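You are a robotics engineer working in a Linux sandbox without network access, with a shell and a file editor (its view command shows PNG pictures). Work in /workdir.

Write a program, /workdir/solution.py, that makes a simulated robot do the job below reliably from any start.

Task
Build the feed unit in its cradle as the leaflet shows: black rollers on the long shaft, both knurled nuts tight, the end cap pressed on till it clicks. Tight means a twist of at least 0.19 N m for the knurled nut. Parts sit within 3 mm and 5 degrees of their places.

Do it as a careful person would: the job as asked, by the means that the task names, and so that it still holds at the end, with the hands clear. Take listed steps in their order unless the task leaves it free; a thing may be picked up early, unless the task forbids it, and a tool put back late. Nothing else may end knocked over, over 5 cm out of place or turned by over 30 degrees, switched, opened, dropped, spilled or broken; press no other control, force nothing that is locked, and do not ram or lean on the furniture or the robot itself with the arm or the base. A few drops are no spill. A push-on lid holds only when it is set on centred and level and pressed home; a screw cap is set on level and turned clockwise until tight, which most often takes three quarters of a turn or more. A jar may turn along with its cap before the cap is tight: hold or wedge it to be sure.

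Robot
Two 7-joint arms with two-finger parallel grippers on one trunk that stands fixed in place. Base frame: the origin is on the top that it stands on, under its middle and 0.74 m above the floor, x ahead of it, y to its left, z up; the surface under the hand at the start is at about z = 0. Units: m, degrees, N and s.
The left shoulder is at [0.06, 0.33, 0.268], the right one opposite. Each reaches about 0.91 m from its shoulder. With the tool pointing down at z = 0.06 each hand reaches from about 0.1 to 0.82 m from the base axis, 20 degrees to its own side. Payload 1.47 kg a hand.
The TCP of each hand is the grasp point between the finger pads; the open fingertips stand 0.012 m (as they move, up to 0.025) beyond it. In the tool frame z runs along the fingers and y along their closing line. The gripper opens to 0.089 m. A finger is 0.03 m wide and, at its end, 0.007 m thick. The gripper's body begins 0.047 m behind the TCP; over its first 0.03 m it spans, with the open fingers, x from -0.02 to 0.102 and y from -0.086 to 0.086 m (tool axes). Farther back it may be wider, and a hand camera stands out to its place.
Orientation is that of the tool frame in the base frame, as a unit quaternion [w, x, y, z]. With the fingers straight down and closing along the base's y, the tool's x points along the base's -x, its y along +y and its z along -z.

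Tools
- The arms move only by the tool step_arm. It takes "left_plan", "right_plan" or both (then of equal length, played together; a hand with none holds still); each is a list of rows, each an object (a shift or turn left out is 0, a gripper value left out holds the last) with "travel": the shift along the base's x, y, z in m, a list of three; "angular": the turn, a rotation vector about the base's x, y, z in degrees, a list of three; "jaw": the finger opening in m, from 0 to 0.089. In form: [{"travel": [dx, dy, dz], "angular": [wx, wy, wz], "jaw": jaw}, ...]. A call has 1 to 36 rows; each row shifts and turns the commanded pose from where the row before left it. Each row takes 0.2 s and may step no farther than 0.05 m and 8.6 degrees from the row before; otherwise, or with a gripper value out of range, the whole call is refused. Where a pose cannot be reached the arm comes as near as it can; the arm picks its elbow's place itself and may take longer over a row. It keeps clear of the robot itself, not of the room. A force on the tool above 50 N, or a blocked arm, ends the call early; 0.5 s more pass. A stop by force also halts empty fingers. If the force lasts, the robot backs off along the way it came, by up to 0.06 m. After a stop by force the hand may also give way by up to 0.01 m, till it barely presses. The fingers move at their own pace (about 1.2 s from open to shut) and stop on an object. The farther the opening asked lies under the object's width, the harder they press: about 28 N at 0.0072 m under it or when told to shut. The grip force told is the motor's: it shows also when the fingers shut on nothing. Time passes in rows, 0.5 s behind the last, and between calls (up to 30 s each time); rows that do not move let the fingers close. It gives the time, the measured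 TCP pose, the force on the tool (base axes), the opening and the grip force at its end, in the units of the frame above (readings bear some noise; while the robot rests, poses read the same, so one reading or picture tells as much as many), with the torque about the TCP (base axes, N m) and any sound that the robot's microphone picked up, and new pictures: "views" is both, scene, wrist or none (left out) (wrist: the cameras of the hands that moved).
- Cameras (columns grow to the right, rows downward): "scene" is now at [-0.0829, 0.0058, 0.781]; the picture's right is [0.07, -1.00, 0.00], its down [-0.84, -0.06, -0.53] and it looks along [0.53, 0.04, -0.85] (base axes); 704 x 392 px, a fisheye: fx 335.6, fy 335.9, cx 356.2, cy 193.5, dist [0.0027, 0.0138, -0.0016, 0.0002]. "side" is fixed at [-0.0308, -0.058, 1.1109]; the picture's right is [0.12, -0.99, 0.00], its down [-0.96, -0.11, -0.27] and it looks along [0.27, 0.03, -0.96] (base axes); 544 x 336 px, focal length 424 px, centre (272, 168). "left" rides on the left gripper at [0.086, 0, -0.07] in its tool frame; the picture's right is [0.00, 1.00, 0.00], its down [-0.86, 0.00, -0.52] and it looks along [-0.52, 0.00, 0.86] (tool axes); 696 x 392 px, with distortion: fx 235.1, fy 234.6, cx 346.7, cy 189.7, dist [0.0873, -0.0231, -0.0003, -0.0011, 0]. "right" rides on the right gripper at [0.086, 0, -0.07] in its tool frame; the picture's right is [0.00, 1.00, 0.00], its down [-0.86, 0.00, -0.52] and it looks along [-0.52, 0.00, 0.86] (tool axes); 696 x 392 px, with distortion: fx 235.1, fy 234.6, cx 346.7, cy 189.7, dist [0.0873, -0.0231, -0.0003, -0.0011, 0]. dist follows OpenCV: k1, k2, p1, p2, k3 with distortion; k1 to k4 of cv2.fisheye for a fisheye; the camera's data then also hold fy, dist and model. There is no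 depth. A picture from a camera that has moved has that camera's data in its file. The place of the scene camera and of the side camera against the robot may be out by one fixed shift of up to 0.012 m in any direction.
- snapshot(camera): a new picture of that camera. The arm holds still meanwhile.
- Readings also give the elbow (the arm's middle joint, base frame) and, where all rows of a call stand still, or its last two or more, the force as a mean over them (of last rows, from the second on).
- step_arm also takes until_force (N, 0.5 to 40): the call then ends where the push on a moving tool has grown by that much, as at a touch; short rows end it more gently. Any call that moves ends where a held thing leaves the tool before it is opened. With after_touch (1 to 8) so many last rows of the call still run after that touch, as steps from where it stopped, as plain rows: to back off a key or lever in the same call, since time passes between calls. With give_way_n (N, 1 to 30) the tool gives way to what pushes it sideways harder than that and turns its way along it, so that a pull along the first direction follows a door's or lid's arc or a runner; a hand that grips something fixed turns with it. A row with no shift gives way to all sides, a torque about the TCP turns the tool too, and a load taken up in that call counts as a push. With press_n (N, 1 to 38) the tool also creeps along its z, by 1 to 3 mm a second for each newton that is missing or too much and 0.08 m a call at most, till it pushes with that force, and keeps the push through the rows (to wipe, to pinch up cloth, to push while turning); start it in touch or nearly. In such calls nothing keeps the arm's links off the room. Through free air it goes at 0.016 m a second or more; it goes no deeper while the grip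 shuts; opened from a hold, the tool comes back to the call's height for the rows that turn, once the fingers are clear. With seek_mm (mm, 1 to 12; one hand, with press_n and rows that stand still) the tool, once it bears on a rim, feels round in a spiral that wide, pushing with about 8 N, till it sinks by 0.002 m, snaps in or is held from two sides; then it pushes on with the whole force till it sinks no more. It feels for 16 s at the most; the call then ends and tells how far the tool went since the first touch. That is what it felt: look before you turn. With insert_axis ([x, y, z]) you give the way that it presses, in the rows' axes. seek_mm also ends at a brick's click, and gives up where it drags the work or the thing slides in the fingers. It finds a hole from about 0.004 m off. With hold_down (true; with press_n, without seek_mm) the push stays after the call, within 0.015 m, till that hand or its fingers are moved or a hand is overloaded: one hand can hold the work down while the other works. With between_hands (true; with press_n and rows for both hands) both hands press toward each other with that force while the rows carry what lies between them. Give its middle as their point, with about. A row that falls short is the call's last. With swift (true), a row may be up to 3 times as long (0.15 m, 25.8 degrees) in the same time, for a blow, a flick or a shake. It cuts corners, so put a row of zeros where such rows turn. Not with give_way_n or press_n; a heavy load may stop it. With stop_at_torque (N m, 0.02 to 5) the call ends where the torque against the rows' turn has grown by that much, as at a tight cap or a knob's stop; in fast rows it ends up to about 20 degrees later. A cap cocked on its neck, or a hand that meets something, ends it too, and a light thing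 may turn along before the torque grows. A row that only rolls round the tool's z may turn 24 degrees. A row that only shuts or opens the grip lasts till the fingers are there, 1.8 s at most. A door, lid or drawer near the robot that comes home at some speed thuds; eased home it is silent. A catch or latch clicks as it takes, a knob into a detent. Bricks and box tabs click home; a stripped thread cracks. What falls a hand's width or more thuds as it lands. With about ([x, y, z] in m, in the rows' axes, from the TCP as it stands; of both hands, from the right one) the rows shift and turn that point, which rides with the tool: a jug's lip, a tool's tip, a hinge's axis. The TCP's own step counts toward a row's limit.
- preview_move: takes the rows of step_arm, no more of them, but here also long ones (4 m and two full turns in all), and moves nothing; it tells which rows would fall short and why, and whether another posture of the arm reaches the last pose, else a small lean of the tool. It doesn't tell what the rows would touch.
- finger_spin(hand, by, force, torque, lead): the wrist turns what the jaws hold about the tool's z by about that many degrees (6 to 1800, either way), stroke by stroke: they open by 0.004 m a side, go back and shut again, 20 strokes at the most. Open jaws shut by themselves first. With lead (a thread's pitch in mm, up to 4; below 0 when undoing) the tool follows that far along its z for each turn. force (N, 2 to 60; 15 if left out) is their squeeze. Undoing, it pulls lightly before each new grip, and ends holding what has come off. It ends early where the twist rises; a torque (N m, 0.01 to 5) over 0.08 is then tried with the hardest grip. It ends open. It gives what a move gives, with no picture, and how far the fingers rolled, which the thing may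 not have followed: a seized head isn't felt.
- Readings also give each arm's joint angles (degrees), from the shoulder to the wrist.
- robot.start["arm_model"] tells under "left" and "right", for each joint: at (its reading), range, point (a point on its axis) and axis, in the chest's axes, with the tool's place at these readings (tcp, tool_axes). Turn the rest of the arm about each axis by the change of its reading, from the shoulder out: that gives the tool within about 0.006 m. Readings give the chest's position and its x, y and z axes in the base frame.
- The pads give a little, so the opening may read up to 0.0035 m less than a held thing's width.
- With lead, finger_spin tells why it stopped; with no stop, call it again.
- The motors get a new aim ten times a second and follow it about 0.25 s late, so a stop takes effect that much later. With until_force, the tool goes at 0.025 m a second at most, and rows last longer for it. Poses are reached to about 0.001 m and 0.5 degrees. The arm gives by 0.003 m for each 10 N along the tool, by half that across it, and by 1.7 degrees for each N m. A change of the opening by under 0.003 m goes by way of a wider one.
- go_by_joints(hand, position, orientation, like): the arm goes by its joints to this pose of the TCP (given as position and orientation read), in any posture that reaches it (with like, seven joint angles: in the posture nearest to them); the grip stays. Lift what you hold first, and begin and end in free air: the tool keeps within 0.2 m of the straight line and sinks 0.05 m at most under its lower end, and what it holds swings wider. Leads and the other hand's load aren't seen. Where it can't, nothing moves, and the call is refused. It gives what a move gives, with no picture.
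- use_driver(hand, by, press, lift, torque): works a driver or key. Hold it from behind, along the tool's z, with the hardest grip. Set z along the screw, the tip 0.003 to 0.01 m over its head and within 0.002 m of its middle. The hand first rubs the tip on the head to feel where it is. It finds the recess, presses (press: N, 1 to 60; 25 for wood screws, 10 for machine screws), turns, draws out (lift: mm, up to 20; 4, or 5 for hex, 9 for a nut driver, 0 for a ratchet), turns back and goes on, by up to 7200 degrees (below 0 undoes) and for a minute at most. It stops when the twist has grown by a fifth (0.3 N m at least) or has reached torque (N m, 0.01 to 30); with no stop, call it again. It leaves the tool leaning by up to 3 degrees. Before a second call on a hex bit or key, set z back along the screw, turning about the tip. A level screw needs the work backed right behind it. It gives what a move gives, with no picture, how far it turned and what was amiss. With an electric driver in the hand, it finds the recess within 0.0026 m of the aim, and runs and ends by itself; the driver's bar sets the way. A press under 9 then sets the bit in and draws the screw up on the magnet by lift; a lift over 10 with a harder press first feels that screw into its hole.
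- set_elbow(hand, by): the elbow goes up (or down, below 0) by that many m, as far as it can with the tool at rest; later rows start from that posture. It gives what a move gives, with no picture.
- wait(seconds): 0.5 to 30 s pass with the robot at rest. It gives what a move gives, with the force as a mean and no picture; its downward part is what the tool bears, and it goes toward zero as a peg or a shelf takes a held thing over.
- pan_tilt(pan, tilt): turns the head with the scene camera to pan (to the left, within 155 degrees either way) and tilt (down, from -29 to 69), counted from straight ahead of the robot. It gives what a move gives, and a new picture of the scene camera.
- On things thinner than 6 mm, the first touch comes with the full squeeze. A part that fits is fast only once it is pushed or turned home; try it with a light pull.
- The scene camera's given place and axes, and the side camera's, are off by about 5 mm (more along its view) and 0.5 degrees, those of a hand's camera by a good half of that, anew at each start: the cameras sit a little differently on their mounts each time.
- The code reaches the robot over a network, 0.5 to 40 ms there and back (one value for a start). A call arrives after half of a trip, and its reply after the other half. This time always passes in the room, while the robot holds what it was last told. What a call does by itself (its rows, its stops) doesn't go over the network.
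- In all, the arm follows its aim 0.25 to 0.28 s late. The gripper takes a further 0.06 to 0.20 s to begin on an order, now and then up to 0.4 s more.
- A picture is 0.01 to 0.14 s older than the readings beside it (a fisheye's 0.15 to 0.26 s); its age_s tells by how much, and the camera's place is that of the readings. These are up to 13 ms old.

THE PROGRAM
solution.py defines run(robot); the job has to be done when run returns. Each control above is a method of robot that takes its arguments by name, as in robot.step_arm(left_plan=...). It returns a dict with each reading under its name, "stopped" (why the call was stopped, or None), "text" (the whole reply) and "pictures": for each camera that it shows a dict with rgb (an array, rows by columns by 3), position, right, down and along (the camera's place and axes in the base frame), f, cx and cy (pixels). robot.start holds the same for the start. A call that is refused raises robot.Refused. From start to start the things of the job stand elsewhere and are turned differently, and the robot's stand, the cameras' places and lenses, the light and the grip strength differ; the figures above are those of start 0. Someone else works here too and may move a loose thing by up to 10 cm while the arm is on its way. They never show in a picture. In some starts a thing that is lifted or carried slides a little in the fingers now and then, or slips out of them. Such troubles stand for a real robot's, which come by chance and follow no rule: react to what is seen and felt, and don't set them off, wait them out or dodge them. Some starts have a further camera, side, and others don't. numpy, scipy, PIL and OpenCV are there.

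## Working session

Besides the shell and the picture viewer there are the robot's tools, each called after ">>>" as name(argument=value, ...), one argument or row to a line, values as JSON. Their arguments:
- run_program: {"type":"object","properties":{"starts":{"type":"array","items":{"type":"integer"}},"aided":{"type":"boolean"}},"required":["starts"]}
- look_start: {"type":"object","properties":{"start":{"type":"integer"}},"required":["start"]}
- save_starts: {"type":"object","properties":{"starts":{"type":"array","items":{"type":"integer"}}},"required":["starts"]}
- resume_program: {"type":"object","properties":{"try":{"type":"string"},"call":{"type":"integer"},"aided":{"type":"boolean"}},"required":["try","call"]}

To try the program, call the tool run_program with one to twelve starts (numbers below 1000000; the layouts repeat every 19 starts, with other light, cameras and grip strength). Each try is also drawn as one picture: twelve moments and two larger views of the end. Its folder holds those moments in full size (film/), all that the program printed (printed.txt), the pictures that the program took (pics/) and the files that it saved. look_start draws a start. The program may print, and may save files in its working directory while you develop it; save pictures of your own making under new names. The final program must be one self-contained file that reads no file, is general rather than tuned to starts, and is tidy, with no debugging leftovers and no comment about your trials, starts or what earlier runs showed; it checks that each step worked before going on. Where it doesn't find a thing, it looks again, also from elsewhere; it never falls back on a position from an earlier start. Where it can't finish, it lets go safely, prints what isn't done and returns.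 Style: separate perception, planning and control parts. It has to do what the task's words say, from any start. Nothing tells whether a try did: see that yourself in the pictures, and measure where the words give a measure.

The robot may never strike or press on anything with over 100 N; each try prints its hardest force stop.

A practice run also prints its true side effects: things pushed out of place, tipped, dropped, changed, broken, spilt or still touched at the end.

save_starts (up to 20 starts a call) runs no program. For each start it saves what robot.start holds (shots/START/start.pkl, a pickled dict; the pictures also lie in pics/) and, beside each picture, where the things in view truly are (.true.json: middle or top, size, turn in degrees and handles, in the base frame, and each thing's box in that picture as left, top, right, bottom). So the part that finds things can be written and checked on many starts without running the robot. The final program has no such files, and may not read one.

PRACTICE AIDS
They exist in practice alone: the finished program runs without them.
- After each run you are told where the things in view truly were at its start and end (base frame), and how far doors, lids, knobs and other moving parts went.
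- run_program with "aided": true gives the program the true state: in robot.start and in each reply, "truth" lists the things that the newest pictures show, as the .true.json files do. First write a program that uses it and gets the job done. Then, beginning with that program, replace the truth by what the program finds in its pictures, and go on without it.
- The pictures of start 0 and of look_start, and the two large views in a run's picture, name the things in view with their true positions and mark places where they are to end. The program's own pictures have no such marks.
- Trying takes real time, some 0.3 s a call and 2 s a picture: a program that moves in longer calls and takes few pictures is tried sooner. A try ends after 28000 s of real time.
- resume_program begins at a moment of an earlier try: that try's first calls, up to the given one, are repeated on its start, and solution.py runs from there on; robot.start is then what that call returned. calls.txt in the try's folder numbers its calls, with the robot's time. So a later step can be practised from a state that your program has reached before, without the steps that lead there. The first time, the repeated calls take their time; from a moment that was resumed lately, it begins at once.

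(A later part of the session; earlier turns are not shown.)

```bash
cd /workdir; cat dev/src/b_see.py
```

```text
# ======================================================================================================================
# Perception
# ======================================================================================================================

class Thing:
    """A part and its pose: the middle of its underside and its axes."""

    def __init__(self, kind, place, axes=np.eye(3), score=0.0):
        self.kind, self.place, self.axes, self.score = kind, np.array(place, float), axes, score

    @property
    def yaw(self):
        return heading(self.axes[:, 0])

    @classmethod
    def tumbled(cls, kind, middle, axis, score=0.0):
        """A turned part given by its middle and the direction from its underside to its top."""
        axis = unit(np.asarray(axis))
        level = unit(np.cross(UP + [1e-6, 0, 0], axis))
        return cls(kind, middle - axis * kind.height / 2, np.c_[np.cross(level, axis), level, axis], score)

    @property
    def middle(self):
        return self.point(up=self.kind.height / 2)

    @property
    def lean(self):
        return float(np.degrees(np.arccos(np.clip(self.axes[2, 2], -1, 1))))

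    def extent(self):
        """The heights of a turned part's lowest and highest points."""
        heights = self.place[2] + self.kind.steps[:, 1:] * self.axes[2, 2]
        spread = self.kind.steps[:, :1] * np.hypot(*self.axes[:2, 2])
        return (heights - spread).min(), (heights + spread).max()

    def point(self, along=0.0, across=0.0, up=0.0):
        return self.place + self.axes @ [along, across, up]

    def moved(self, dx=0.0, dy=0.0, dyaw=0.0):
        return Thing(self.kind, self.place + [dx, dy, 0], turn_z(dyaw) @ self.axes if dyaw else self.axes, self.score)


def edge_field(rgb):
    """For each pixel a complex number: the strength of the edge there, from 0 to 1, at twice its normal's angle."""
    dx, dy = (cv2.Sobel(rgb, cv2.CV_32F, *order) / 4 for order in ((1, 0), (0, 1)))
    xx, yy, xy = (np.einsum("ijk,ijk->ij", a, b) for a, b in ((dx, dx), (dy, dy), (dx, dy)))
    return (xx - yy + 2j * xy) / (xx + yy + 12 ** 2)


class View:
    """A hand camera's picture."""

    def __init__(self, picture, mount=np.zeros(6), gains=np.ones(3)):
        self.raw = picture["rgb"]
        u, _, vt = np.linalg.svd(np.array([picture["right"], picture["down"], picture["along"]], float).T)
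        self.stated = np.array(picture["position"], float), u @ vt
        self.focal = np.array([picture["f"], picture.get("fy", picture["f"])])
        self.centre = np.array([picture["cx"], picture["cy"]])
        self.distortion = np.array(picture.get("dist", np.zeros(5)), float)
        self.rgb = self.eye = self.axes = self.earlier = None
        self.remount(mount)
        self.balance(gains)

    def balance(self, gains):
        self.rgb = np.minimum(self.raw * gains, 255).astype(np.float32)

    def remount(self, mount):
        """Corrects the camera's stated pose by a shift and a turn in its own axes."""
        eye, axes = self.stated
        self.eye, self.axes = eye + axes @ mount[:3], axes @ Rotation.from_rotvec(mount[3:]).as_matrix()

    def project(self, points):
        local = (np.asarray(points) - self.eye) @ self.axes
        depth = np.maximum(local[..., 2], 1e-3)
        x, y = local[..., 0] / depth, local[..., 1] / depth
        k1, k2, p1, p2, k3 = self.distortion
        r2 = np.minimum(x * x + y * y, 3.0)
        gain = 1 + r2 * (k1 + r2 * (k2 + r2 * k3))
        bent = np.stack([x * gain + 2 * p1 * x * y + p2 * (r2 + 2 * x * x),
                         y * gain + 2 * p2 * x * y + p1 * (r2 + 2 * y * y)], -1)
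        return bent * self.focal + self.centre

    def shows(self, points, past_fingers=True):
        """Which points lie in the picture and, if asked, clear of the open fingers."""
        pixels = self.project(points)
        inside = np.all((pixels > 3) & (pixels < np.array(self.rgb.shape[1::-1]) - 4), axis=-1)
        x, y = np.moveaxis((pixels - self.centre) / self.focal, -1, 0)
        fingers = (y > 0.12) & (abs(x) > 0.34) & (abs(x) < 0.50 + 0.9 * y) | (y > 0.75)
        return inside & ~fingers if past_fingers else inside

    def overlooks(self, points):
        """Which points show steeply enough from above to be judged."""
        rays = np.asarray(points) - self.eye
        return self.shows(points) & (np.linalg.norm(rays[..., :2], axis=-1) < -1.3 * rays[..., 2])

    def changes(self):
        """From 0 to 1 for each pixel: how much it differs from an earlier view from the same place, if there is one."""
        if self.earlier is None:
            return np.ones(self.rgb.shape[:2], np.float32)
        now, then = (np.log(cv2.GaussianBlur(view.rgb, (0, 0), 0.8) + 20) for view in (self, self.earlier))
        then, square = then + np.median(now - then, axis=(0, 1)), np.ones((5, 5))
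        beyond = np.maximum(now - cv2.dilate(then, square), cv2.erode(then, square) - now).max(axis=-1)
        return cv2.dilate(np.clip(beyond / 0.12 - 0.4, 0, 1), square, iterations=2)

    def features(self):
        """For each pixel that has changed: its edge (two numbers) and how much it looks like bright steel."""
        edges = (edge_field(self.rgb) + edge_field(self.hues.rgb)) / 2
        steel = np.maximum(self.rgb.min(axis=-1) - 1.5 * np.ptp(self.rgb, axis=-1), 0) / 255
        return np.dstack([edges.real, edges.imag, steel]) * self.changes[..., None]

    def hues(self):
        """The same view with the brightness taken out, so that gleams and shadows make no edges."""
        view = copy.copy(self)
        smooth = cv2.GaussianBlur(self.rgb, (0, 0), 0.6) + 8
        view.rgb = 300 * smooth / smooth.sum(axis=-1, keepdims=True)
        return view

    def sample(self, pixels):
        grid = pixels.reshape(-1, pixels.shape[-2], 2).astype(np.float32)
        values = cv2.remap(self.rgb, grid, None, cv2.INTER_CUBIC, borderMode=cv2.BORDER_REPLICATE)
        return values.reshape(pixels.shape[:-1] + (3,))

    def colours(self, points):
        return self.sample(self.project(points))

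    def normals(self, points, tangents):
        along = unit(self.project(points + 1e-4 * tangents) - self.project(points))
        return np.stack([along[..., 1], -along[..., 0]], -1)

    def nearest_edges(self, points, tangents, reach):
        """For each outline point, the strongest edge within reach pixels across it: pixel, normal and strength."""
        pixels, normals = self.project(points), self.normals(points, tangents)
        offsets = np.arange(-reach - 1.0, reach + 1.01, 0.25)
        profile = self.sample(pixels[:, None] + offsets[:, None] * normals[:, None])
        step = np.linalg.norm(profile[:, 6:] - profile[:, :-6], axis=-1)
        before, here, after, offsets = step[:, :-2], step[:, 1:-1], step[:, 2:], offsets[4:-4]
        peaks = here * ((here >= before) & (here > after))
        best = np.arange(len(points)), np.argmax(peaks * np.exp(-0.5 * (offsets / reach) ** 2), axis=1)
        bend = np.maximum(2 * here[best] - before[best] - after[best], 1e-6)
        found = offsets[best[1]] + np.clip(0.125 * (after[best] - before[best]) / bend, -0.125, 0.125)
        return pixels + found[:, None] * normals, normals, peaks[best]

    def edge_support(self, points, tangents):
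        """From 0 to 1 for each outline point: how clearly an edge runs through it in the outline's direction."""
        pixels, normals = self.project(points), self.normals(points, tangents)
        along = normals[..., ::-1] * [1, -1]
        across_step, along_step = (np.linalg.norm(self.sample(pixels + d) - self.sample(pixels - d), axis=-1)
                                   for d in (normals, along))
        return np.maximum(across_step - along_step, 0) / (across_step + 12)


def circle(radius, z=0.0, count=40, x=0.0, y=0.0):
    """Points and tangents of a level circle."""
    angles = np.linspace(0, 2 * np.pi, count, endpoint=False)
    cos, sin, zero = np.cos(angles), np.sin(angles), np.zeros(count)
    return np.stack([x + radius * cos, y + radius * sin, zero + z], 1), np.stack([-sin, cos, zero], 1)


def line(start, end, spacing):
    """Points and tangents of a straight edge."""
    start, end = np.array(start, float), np.array(end, float)
    count = max(1, int(np.linalg.norm(end - start) / spacing))
    return start + np.outer((np.arange(count) + 0.5) / count, end - start), np.tile(unit(end - start), (count, 1))


def joined(pieces):
    return tuple(np.concatenate(column) for column in zip(*pieces))


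def flanks(radius, low, high, eye, spacing, x=0.0):
    """The two side edges of an upright cylinder as seen from eye."""
    side = radius * unit(np.array([-eye[1], eye[0] - x, 0.0]))
    return [line(sign * side + [x, 0, low], sign * side + [x, 0, high], spacing) for sign in (1, -1)]


def round_outline(kind, eye):
    """The edges of a turned part that show from eye, in the part's own frame."""
    points, tangents = joined([rims(kind)] + [edge for step in kind.steps for edge in flanks(*step, eye, 2 * MM)])
    rays = unit(eye - points) + 1e-9
    radius, low, high = (kind.steps + 0.5 * MM * np.array([-1, 1, -1])).T[..., None]
    square, mixed = np.sum(rays[:, :2] ** 2, axis=1), np.sum(rays[:, :2] * points[:, :2], axis=1)
    root = np.sqrt(np.maximum(mixed ** 2 - square * (np.sum(points[:, :2] ** 2, axis=1) - radius ** 2), 0))
    ends = (np.array([low, high]) - points[:, 2]) / rays[:, 2]
    enters = np.maximum(np.maximum((-mixed - root) / square, ends.min(axis=0)), 0)
    visible = np.all(np.minimum((root - mixed) / square, ends.max(axis=0)) <= enters, axis=0)
    return points[visible], tangents[visible]


@functools.lru_cache(maxsize=None)
def rims(kind):
    """The round edges of a turned part: its bore's mouths and its outer corners."""
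    chamfer = 0.2 * MM
    pieces = [circle(kind.bore, z, 24) for z in kind.mouths]
    radii = np.r_[0, kind.steps[:, 0], 0]
    for below, above, (radius, low, high) in zip(radii, radii[2:], kind.steps):
        pieces += [circle(radius - chamfer, z, 36)
                   for z, next_radius in ((low + chamfer, below), (high - chamfer, above)) if next_radius < radius]
    return joined(pieces)


def slab_outline(kind, eye):
    """The edges of a flat part that show from eye, in the part's own frame."""
    corners = np.array([[1, 1, 0], [-1, 1, 0], [-1, -1, 0], [1, -1, 0]]) * [kind.length / 2, kind.width / 2, 0]
    pieces = [circle(radius, kind.height, 24, x, y) for x, y, radius in kind.holes]
    for start, end in zip(corners, np.roll(corners, -1, axis=0)):
        pieces.append(line(start + kind.height * UP, end + kind.height * UP, 4 * MM))
        middle = (start + end) / 2
        if (eye - middle) @ unit(middle) > 0.3 * eye[2]:
            pieces.append(line(start, end, 8 * MM))
    return joined(pieces)


def outline(thing, view):
    """A thing's visible edges in its own frame."""
    eye = (view.eye - thing.place) @ thing.axes
    return (round_outline if isinstance(thing.kind, Round) else slab_outline)(thing.kind, eye)


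def in_base(thing, edges):
    return thing.place + edges[0] @ thing.axes.T, edges[1] @ thing.axes.T


def match_edges(thing, view, reach, past_fingers=True):
    """Pairs a thing's outline with edges in the picture. Gives a function from a pose to the misfits in pixels."""
    edges = outline(thing, view)
    points, tangents = in_base(thing, edges)
    found, normals, strength = view.nearest_edges(points, tangents, reach)
    weights = strength / (strength + 20) * view.shows(points, past_fingers)
    return lambda posed: weights * np.sum((view.project(in_base(posed, edges)[0]) - found) * normals, axis=1)


def robust_step(misfit, values, tolerance):
    """One linearised step towards the values with the least misfit, giving little weight to outliers."""
    errors = misfit(values)
    slopes = np.stack([(misfit(values + nudge) - errors) / 0.02 for nudge in 0.02 * np.eye(len(values))], 1)
    step = np.zeros(len(values))
    for scale in tolerance * np.array([8, 4, 2, 1, 1, 1]):
        weighted = slopes.T / (1 + ((errors + slopes @ step) / scale) ** 2)
        step = -np.linalg.solve(weighted @ slopes + 0.01 * np.eye(len(values)), weighted @ errors)
    return values + step


def fit_pose(views, pose_of, freedoms, reaches=(3, 2, 1.5), past_fingers=True):
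    """Adjusts the values that pose_of turns into a Thing (in mm or degrees) until its outline lies on edges."""
    values = np.zeros(freedoms)
    for reach in reaches:
        misfits = [match_edges(pose_of(values), view, reach, past_fingers) for view in views]
        values = robust_step(lambda v: np.concatenate([misfit(pose_of(v)) for misfit in misfits]), values, 0.15 * reach)
    thing = pose_of(values)
    thing.score = np.mean([agreement(thing, view, past_fingers) for view in views])
    return thing


def agreement(thing, view, past_fingers=True):
    """From 0 to 1: how much of a thing's outline the picture bears out. Edges of one direction alone count for little."""
    points, tangents = in_base(thing, outline(thing, view))
    shown = view.shows(points, past_fingers)
    found, normals, strength = view.nearest_edges(points, tangents, 1.5)
    close = np.exp(-0.5 * np.sum((found - view.project(points)) ** 2, axis=1)) * (strength > 0)
    borne = np.linalg.det(normals.T * (close * view.edge_support(points, tangents) * shown) @ normals)
    return float(np.sqrt(abs(borne) / (np.linalg.det(normals.T @ normals) + 1e-6)) / max(shown.mean(), 0.7))


def support(thing, view, shifts=np.zeros(3)):
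    """From 0 to 1, for each of the shifts: how clearly edges run along the thing's outline when it is shifted so."""
    points, tangents = in_base(thing, outline(thing, view))
    return view.edge_support(points + shifts[..., None, :], tangents).mean(axis=-1)


def fit_on_table(thing, views, **options):
    """Refines where a thing stands, keeping its height."""
    if isinstance(thing.kind, Round):
        return fit_pose(views, lambda v: thing.moved(*v * MM), 2, **options)
    return fit_pose(views, lambda v: thing.moved(v[0] * MM, v[1] * MM, v[2]), 3, **options)


def seen_close(thing, view, reach=3 * MM):
    """Where a thing that is at or between the fingers shows, within reach of where it is thought to be."""
    shifts = lattice([-reach, -reach, 0], [reach, reach, 0], reach / 6)
    best = shifts[np.argmax(support(thing, view, shifts))]
    return fit_on_table(thing.moved(*best[:2]), [view], reaches=(2, 1.5), past_fingers=False)


def seen_at_seat(thing, view):
    """How well a view from across the cradle bears out a part in the unit. A bare bush has much a spacer's outline."""
    kind, seen = thing.kind, seen_close(thing, view, 1.5 * MM)
    if kind is SPACER:
        ring = thing.place + circle((kind.radius + kind.bore) / 2, kind.height)[0]
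        face = np.median(view.colours(ring[(ring - thing.place) @ at_height(view.eye - thing.place, 0) > 0]), axis=0) + 1
< truncated lines 293-398 >
...dgeMap(views, kind.height, 2.5 * MM, middle, np.add(half, kind.radius))
    points, tangents = slab_outline(kind, UP)
    turns = [turn_z(yaw) for yaw in np.arange(0, 180, 2.5)]
    responses = np.array([edges.response(points @ turn.T, tangents @ turn.T) for turn in turns])
    best_turn = responses.argmax(axis=0)
    found = [judged(Thing(kind, at_height(edges.points[cell], 0), turns[best_turn[cell]]), views)
             for cell in edges.peaks(responses.max(axis=0), 0.25, 16 if kind is HOLDER else 6)]
    return best_apart(thing for thing in found if thing.score > (0.3 if kind in (HOLDER, BLOCK) else 0.36))


def directions(step, steepest=90):
    """Unit vectors about step degrees apart, up to steepest degrees above and below the level."""
    rises = np.linspace(-steepest, steepest, 1 + 2 * round(steepest / step))
    return [turn_z(yaw) @ turn_y(-rise)[:, 0] for rise in rises
            for yaw in np.linspace(0, 360, 1 + int(359 / step * np.cos(np.radians(rise))), endpoint=False)]


def lattice(low, high, cell):
    return np.stack(np.meshgrid(*(np.arange(a, b + cell / 2, cell) for a, b in zip(low, high))), -1).reshape(-1, len(low))


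def outline_responses(things, view, middles, cell):
    """How well the picture bears out each thing's outline (rows) when it is shifted to each of the middles."""
    centre, shown = things[0].middle, view.shows(middles)
    if not shown.any():
        return np.zeros((len(things), len(middles))), shown
    pixel = (centre - view.eye) @ view.axes[:, 2] / view.focal[0]
    scale = min(1.0, 1.4 * pixel / cell)
    margin = 2 + int(0.8 * things[0].kind.size * scale / pixel)
    pixels = np.round((view.project(np.where(shown[:, None], middles, middles[shown][0])) + 0.5) * scale - 0.5).astype(int)
    (left, top), (right, bottom) = pixels.min(axis=0), pixels.max(axis=0) + 2 * margin + 1
    field = cv2.resize(view.features, None, fx=scale, fy=scale, interpolation=cv2.INTER_AREA)
    field = np.pad(field, ((margin, margin + 1), (margin, margin + 1), (0, 0)))[top:bottom, left:right]
    responses = []
    for thing in things:
        points, tangents = in_base(thing, outline(thing, view))
        x, y = view.normals(points, tangents).T
        weights = np.c_[x * x - y * y, 2 * x * y, 0 * x] / len(points)
        if thing.kind.slender:
            axis = line(thing.place, thing.point(up=thing.kind.height), 2 * MM)[0]
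            aside = 8 * MM * unit(np.cross(thing.axes[:, 2], centre - view.eye))
            points = np.concatenate([points, axis, axis + aside, axis - aside])
            weights = np.concatenate([weights, np.outer(np.repeat([0.6, -0.3, -0.3], len(axis)) / len(axis), [0, 0, 1])])
        columns, rows = np.clip(np.round((view.project(points) - view.project(centre)) * scale), -margin, margin).T
        stencil = np.zeros((2 * margin + 1, 2 * margin + 1, 3), np.float32)
        np.add.at(stencil, (margin + rows.astype(int), margin + columns.astype(int)), weights)
        response = cv2.matchTemplate(field, stencil, cv2.TM_CCORR)
        responses.append(response[pixels[:, 1] - top, pixels[:, 0] - left] * shown)
    return np.array(responses), shown


def likely_poses(kind, views, middles, cell, axes, floors):
    """A turned part's best pose for each axis, best first. floors: how high it could rest at each of the middles."""
    things = [Thing.tumbled(kind, middles.mean(axis=0), axis) for axis in axes]
    total, seen = map(sum, zip(*(outline_responses(things, view, middles, cell) for view in views)))
    gaps = middles[:, 2] - np.array([thing.middle[2] - thing.extent()[0] for thing in things])[:, None]
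    slack = 1.5 * MM + cell / 2
    scores = total / (seen + 1) * ((gaps > -slack) & (gaps < floors(middles) + slack))
    return [Thing.tumbled(kind, middles[scores[best].argmax()], axes[best], scores[best].max())
            for best in np.argsort(-scores.max(axis=1))[:20]]


def fit_tumbled(thing, views, floors):
    """Refines the whole pose of a turned part, and marks it down for the views that show another colour."""
    def pose_of(values):
        return Thing.tumbled(thing.kind, thing.middle + values[:3] * MM, thing.axes @ [*values[3:] * MM, thing.kind.size / 2])

    views = [view for view in views if view.shows(thing.middle)]
    if len(views) < 2:
        return pose_of(np.zeros(5))
    fitted = fit_pose(views + [view.hues for view in views], pose_of, 5)
    if not -2.5 * MM < fitted.extent()[0] < floors(fitted.middle[None])[0] + 3.5 * MM:
        fitted.score *= 0.7 * (floors(fitted.middle[None])[0] >= 0)
    radius, low, high = max(thing.kind.steps, key=lambda step: step[0])
    surface = joined([circle(0.8 * radius, z, 16) for z in np.linspace(low, high, 4)])
    around = Thing(None, fitted.middle), circle(thing.kind.size + 20 * MM)
    shade = 1.0 if thing.kind in (BLACK_ROLLER, WHITE_ROLLER) else 0.6
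    fitted.score *= 0.3 + 0.7 * np.sqrt(np.mean([
        is_colour_of(thing.kind, median_colour(view, fitted, surface), shade * median_colour(view, *around))
        for view in views]))
    return fitted


def fit_shaft(rough, views, floors):
    """Refines a lying shaft's rough pose, and settles which end is which."""
    kind, cell = rough.kind, 1.5 * MM
    axes = np.array([rough.axes @ [*np.radians(nudge), 1] for nudge in lattice([-9, -4.5], [9, 4.5], 1.5)])
    middles = rough.middle + lattice([-6 * cell, -4 * cell, -12 * cell], [6 * cell, 4 * cell, 12 * cell], cell) @ rough.axes.T
    best = max((fit_tumbled(thing, views, floors) for way in (1, -1)
                for thing in likely_poses(kind, views, middles, cell, way * axes, floors)[:3]), key=lambda thing: thing.score)
    either_way = [Thing.tumbled(kind, best.middle + slide * best.axes[:, 2], way * best.axes[:, 2], best.score)
                  for way in (1, -1) for slide in np.arange(-3, 3.1, 0.25) * MM]
    return max(either_way, key=lambda thing: sum(support(thing, view) for view in views))


def examine(guess, views, floors):
    """How a turned part lies near a guess at it, from close views that stand round it."""
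    kind, cell = guess.kind, min(guess.kind.size / 20, 4 * MM)
    span = [0.4 * kind.size + 4 * MM] * 2 + [0.015]
    rough = likely_poses(kind, views, lattice(guess.middle - span, guess.middle + span, cell), cell,
                         directions(5, 25) if kind.slender else directions(15), floors)
    if kind.slender:
        found = [fit_shaft(thing, views, floors) for thing in best_apart(rough)[:3]]
    else:
        found = [fit_tumbled(thing, views, floors) for thing in [guess] + rough[:12]]
    return max(found, key=lambda thing: thing.score)


def find_tumbled(kind, views, middle, half, floors):
    """Guesses at where a turned part lies, any way up, within half of middle; the likeliest first."""
    tile, cell = 0.08, max(2 * MM, kind.size / 35)
    axes = directions(4, 0)[:45] if kind.slender else directions(20, 0) + directions(45)
    found = []
    for x, y in lattice(np.subtract(middle[:2], half) + tile / 2, np.add(middle[:2], half), tile):
        low, high = np.array([x - tile / 2, y - tile / 2, 4 * MM]), np.array([x + tile / 2, y + tile / 2, 4 * MM])
        high[2] += floors(lattice(low, high, 0.01)).max(initial=0) + max(kind.radius, 10 * MM)
        over = sorted((view for view in views if view.overlooks(np.array([x, y, 0]))),
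                      key=lambda view: np.linalg.norm(view.eye - [x, y, 0]))[:4]
        if len(over) > 1:
            for rough in best_apart(likely_poses(kind, over, lattice(low, high, cell), cell, axes, floors))[:3]:
                if rough.score > 0.04:
                    found.append(fit_tumbled(rough, over, floors))
                    found[-1].score = np.sqrt(found[-1].score * rough.score)
    return best_apart(found)


def upright_support(views, foot, radius, low, high):
    """From 0 to 1: how clearly the views show the sides of an upright rod between two heights."""
    supports = []
    for view in views:
        points, tangents = joined(flanks(radius, low, high, view.eye - foot, 2 * MM))
        if view.shows(foot + points).all():
            supports.append(view.edge_support(foot + points, tangents).mean())
    return np.mean(supports) if supports else 0.0


def frame_or_plate(thing, views):
    """The lower frame and the top plate share their outline; one has posts where the other has holes."""
    views = [view for view in views if view.overlooks(thing.place)]
    posts = np.mean([upright_support(views, thing.point(along), 4 * MM, 88 * MM, top) for along, _, top, _ in FRAME.posts])
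    mouths = in_base(thing, joined([circle(radius, PLATE.height, 24, along) for along, _, radius in PLATE.holes[2:]]))
    holes = np.mean(np.concatenate([view.edge_support(*mouths)[view.shows(mouths[0])] for view in views]))
    thing.kind = FRAME if posts > holes - 0.25 else PLATE
    return thing


def shafts_in(holder, views):
    """The shafts that stand in the holder."""
    shafts = []
    for foot in (holder.point(way * HOLDER_SOCKET, 0, HOLDER_FLOOR) for way in (1, -1)):
        body = upright_support(views, foot, SHORT_SHAFT.radius, 25 * MM, 80 * MM)
        top = upright_support(views, foot, ROD_END.radius, SHORT_SHAFT.height + 6 * MM, LONG_SHAFT.height)
        if body > 0.25:
            shafts.append(Thing(LONG_SHAFT if top > 0.55 * body else SHORT_SHAFT, foot, score=body))
    return shafts


def find_leaflet(views, cradle):
    """The middle of the leaflet's lower edge: where the bench behind the cradle gives way to pale card."""
    def paleness(inside, outside):
        steps = [np.tanh((view.colours(inside) - view.colours(outside)).mean(-1) / 40) * view.shows(inside)
                 for view in views]
        return np.mean(steps, axis=(0, 2))

    axes = turn_z(wrap(cradle.yaw - 90, 180))
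    ahead, left, _ = axes.T
    starts = cradle.place + np.outer(np.arange(0.10, 0.36, 2 * MM), ahead)
    edge = starts[:, None] + np.outer(np.linspace(-0.15, 0.15, 40), left)
    start = starts[np.argmax(paleness(edge + 3 * MM * ahead, edge - 4 * MM * ahead))]
    middles = start + np.outer(np.arange(-0.2, 0.2, 2 * MM), left)
    slope = middles[:, None] + np.outer(np.linspace(0.005, 0.12, 30), UP + LEAFLET_LEAN * ahead)
    sides = sum(paleness(slope + way * (LEAFLET_WIDTH / 2 - 3 * MM), slope + way * (LEAFLET_WIDTH / 2 + 5 * MM))
                for way in (left, -left))
    return Thing(None, middles[np.argmax(sides)], axes)


def calibrate(sightings, things, mount):
    """Finds how a camera sits on its mount, and refines the things, from their outlines in that camera's views.

    Each sighting is (view, index into things, the thing's pose as it seems in that view). Gives (mount, things).
    """
    views = {view for view, _, _ in sightings}

    def apply(values):
        for view in views:
            view.remount(values[:6] * MM)
        return [thing.moved(dx * MM, dy * MM, dyaw * isinstance(thing.kind, Slab))
                for thing, (dx, dy, dyaw) in zip(things, values[6:].reshape(-1, 3))]

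    def misfit(values):
        posed = apply(values)
        return np.concatenate([match(posed[index]) for match, (_, index, _) in zip(matches, sightings)]
                              + [0.03 * values[:6]])

    solution = np.r_[mount / MM, np.zeros(3 * len(things))]
    for reach in (3, 2, 1.5, 1.5):
        matches = [match_edges(seeming, view, reach) for view, _, seeming in sightings]
        solution = robust_step(misfit, solution, 0.15 * reach)
        refined = apply(solution)
        sightings = [(view, index, refined[index]) for view, index, _ in sightings]
    return solution[:6] * MM, refined


def at_rest(thing):
    """A fallen part's pose with the noise taken out: on the bench, and upright or level, where it nearly is."""
    kind, axis = thing.kind, thing.axes[:, 2]
    if kind.reversible and axis[2] < 0:
        axis = -axis
    if abs(wrap(thing.lean, 180)) < 14:
        axis = UP * np.sign(axis[2])
    elif abs(axis[2]) * kind.size < 3 * MM:
        axis = at_height(axis, 0)
    thing = Thing.tumbled(kind, thing.middle, axis, thing.score)
    if thing.extent()[0] < 3.5 * MM:
        thing.place[2] -= thing.extent()[0]
    return thing


class Bench:
    """What is known to stand on the bench: fixtures and other people's things, the unit so far, and loose parts."""

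    SPREAD = 0.36, 0.44

    def __init__(self, cradle):
        self.cradle = cradle if cradle.axes[1, 0] > 0 else cradle.moved(dyaw=180)
        self.fixtures, self.built, self.loose = [self.cradle], [], []

    @property
    def things(self):
        return self.fixtures + self.built + self.loose

    def in_place(self, step):
        return Thing(step.kind, self.cradle.point(step.along, 0, step.seat), self.cradle.axes)

    def lacks(self, kind):
        return sum(step.kind is kind for step in STEPS[len(self.built):]) > sum(part.kind is kind for part in self.loose)

    @property
    def lacking(self):
        return [kind for kind in dict.fromkeys(step.kind for step in STEPS) if self.lacks(kind)]

    def is_new(self, thing):
        """Whether a thing stands where nothing is known to be."""
        def covers(known):
            along, across, _ = np.abs((thing.middle - known.point(0 if known.kind else 0.1)) @ known.axes)
            if known.kind is None:
                return along < 0.1 and across < LEAFLET_WIDTH / 2
            if isinstance(known.kind, Slab):
                return known.kind is not HOLDER and along < known.kind.length / 2 and across < known.kind.width / 2
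            return apart(thing.middle, known.middle) < 0.012

        return not any(covers(known) for known in self.things)

    def update(self, views):
        """Renews the fixtures and forgets the parts that are gone. Gives the upright parts that are new, best first."""
        middle = self.cradle.place
        holders = [(shafts_in(holder, views), holder) for holder in find_slabs(views, HOLDER, middle, self.SPREAD)]
        shafts, holder = max(holders, key=lambda pair: sum(shaft.score for shaft in pair[0]), default=([], None))
        fixtures = [find_leaflet(views, self.cradle)] + find_slabs(views, BLOCK, middle, self.SPREAD)[:1] + [holder] * bool(shafts)
        self.fixtures = fixtures + [old for old in self.fixtures if all(old.kind is not new.kind for new in fixtures)]
        found = (shafts + find_round_parts(views, middle, self.SPREAD)
                 + [frame_or_plate(slab, views) for slab in find_slabs(views, PLATE, middle, self.SPREAD)])

        def still_there(part):
            seen = shafts if part.kind.slender else [judged(part, views)]
            return any(other.score > 0.22 and apart(other.place, part.place) < 4 * MM for other in seen)

        self.loose = [part for part in self.loose
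                      if part.lean > 1 or sum(view.overlooks(part.place) for view in views) < 3 or still_there(part)]
        return sorted(filter(self.is_new, found), key=lambda part: 4 * max(0, apart(part.place, middle) - 0.36) - part.score)
```

```bash
cd /workdir; sed -n 290,400p dev/src/b_see.py
```

```text
    if kind is SPACER:
        ring = thing.place + circle((kind.radius + kind.bore) / 2, kind.height)[0]
        face = np.median(view.colours(ring[(ring - thing.place) @ at_height(view.eye - thing.place, 0) > 0]), axis=0) + 1
        seen.score *= not is_colour_of(BUSH, face, face)
    seen.score *= apart(seen.place, thing.place) < 3.5 * MM
    return seen


class EdgeMap:
    """The edges that several views show on the level plane at height z, as seen from straight above.

    Edges that truly lie on the plane add up over the views while all others wash out.
    """

    def __init__(self, views, z, cell, middle, half):
        counts = [cv2.getOptimalDFTSize(int(2 * h / cell)) for h in np.broadcast_to(half, 2)]
        ticks = [centre + cell * (np.arange(count) - count / 2) for centre, count in zip(middle, counts)]
        self.points, self.cell = np.stack(np.meshgrid(*ticks, z), -1)[:, :, 0].astype(np.float32), cell
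        total, seen = 0, 0
        for view in views:
            valid = view.overlooks(self.points)
            total, seen = total + valid * edge_field(view.colours(self.points)), seen + valid
        self.spectrum = np.fft.fft2(total / np.maximum(seen, 1))

    def response(self, points, tangents):
        """For each cell, how well the edges round it follow this level outline."""
        stencil = np.zeros(self.spectrum.shape, complex)
        columns, rows = np.round(points[:, :2] / self.cell).astype(int).T
        np.add.at(stencil, (rows, columns), (tangents[:, 1] - 1j * tangents[:, 0]) ** 2 / len(points))
        return np.fft.ifft2(self.spectrum * np.conj(np.fft.fft2(stencil))).real

    @staticmethod
    def peaks(response, least, count):
        tops = np.argwhere((response == cv2.dilate(response, np.ones((11, 11)))) & (response > least))
        return sorted(map(tuple, tops), key=lambda cell: -response[cell])[:count]


def median_colour(view, thing, edges):
    return np.median(view.colours(in_base(thing, edges)[0]), axis=0) + 1


def colour_gains(views, cradle):
    """The gains that take a camera's colour cast and dimness away, as judged by the cradle in its views."""
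    gains = CRADLE_COLOUR / np.median([median_colour(view, cradle, circle(0.4 * CRADLE.width, CRADLE.height))
                                       for view in views], axis=0)
    return gains / min(gains.min(), 1)


def is_colour_of(kind, face, bench):
    """Whether a turned part of this kind could have that colour, judged against the bench where lightness matters."""
    light, green, blue = face.mean() / bench.mean(), face[1] / face[0], face[2] / face[0]
    grey = 0.83 < green < 1.15 and 0.72 < blue < 1.25
    pale = light > 1.25 or face.mean() > 215
    return {BUSH: green < 0.9 and green - blue > 0.15,
            PULLEY: green - blue > 0.1,
            CAP: green < 0.82 and green - blue < 0.15,
            BLACK_ROLLER: grey and not pale,
            WHITE_ROLLER: grey and pale}.get(kind, grey and light > 0.65)


def colour_fits(thing, view):
    """Whether the top of an upright thing has its kind's colour, and a dark bore where there should be one."""
    kind = thing.kind
    bench = median_colour(view, thing, circle(kind.radius + 15 * MM))
    if isinstance(kind, Slab):
        face = median_colour(view, thing, circle(0.4 * kind.width, kind.height))
        greener = face[1] / face[0] - bench[1] / bench[0]
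        return face.mean() < 1.1 * bench.mean() and face[1] < 1.2 * face[0] if kind in (HOLDER, BLOCK) else greener > 0.1
    face = median_colour(view, thing, circle((kind.radius + kind.bore) / 2, kind.height))
    hollow = median_colour(view, thing, circle(kind.bore / 2.5, kind.height)).mean() < 0.8 * face.mean()
    return is_colour_of(kind, face, bench) and (kind is WHITE_ROLLER or hollow == (kind.height in kind.mouths))


def judged(thing, views):
    """Refines a candidate in the views that overlook it, and scores it by the better half of them."""
    views = [view for view in views if view.overlooks(thing.point(up=thing.kind.height))]
    fitting = [view for view in views if colour_fits(thing, view)]
    if not fitting:
        return Thing(thing.kind, thing.place, thing.axes)
    thing = fit_on_table(thing, fitting)
    scores = sorted((agreement(thing, view) * (1 if view in fitting else 0.4) for view in views), reverse=True)
    thing.score = np.mean(scores[:len(views) // 2 + 1])
    return thing


def best_apart(things):
    """The things, best first, without those that overlap a better one."""
    kept = []
    for thing in sorted(things, key=lambda t: -t.score):
        if all(apart(thing.place, other.place) > 0.8 * min(thing.kind.radius + other.kind.radius, 0.05) for other in kept):
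            kept.append(thing)
    return kept


def find_round_parts(views, middle, half, kinds=SMALL_PARTS):
    """The small parts that stand upright on the bench within half of middle."""
    found = []
    for height in {kind.height for kind in kinds}:
        edges = EdgeMap(views, height - 0.3 * MM, 1.2 * MM, middle, half)
        for kind in (kind for kind in kinds if kind.height == height):
            face = [circle(kind.radius, count=120)] + [circle(kind.bore, count=80)] * (kind.height in kind.mouths)
            found += [judged(Thing(kind, at_height(edges.points[cell], 0)), views)
                      for cell in edges.peaks(edges.response(*joined(face)), 0.2, 16)]
    return best_apart(thing for thing in found if thing.score > 0.28)


def find_slabs(views, kind, middle, half):
    """The flat parts of one kind that lie on the bench within half of middle."""
    edges = EdgeMap(views, kind.height, 2.5 * MM, middle, np.add(half, kind.radius))
    points, tangents = slab_outline(kind, UP)
    turns = [turn_z(yaw) for yaw in np.arange(0, 180, 2.5)]
```

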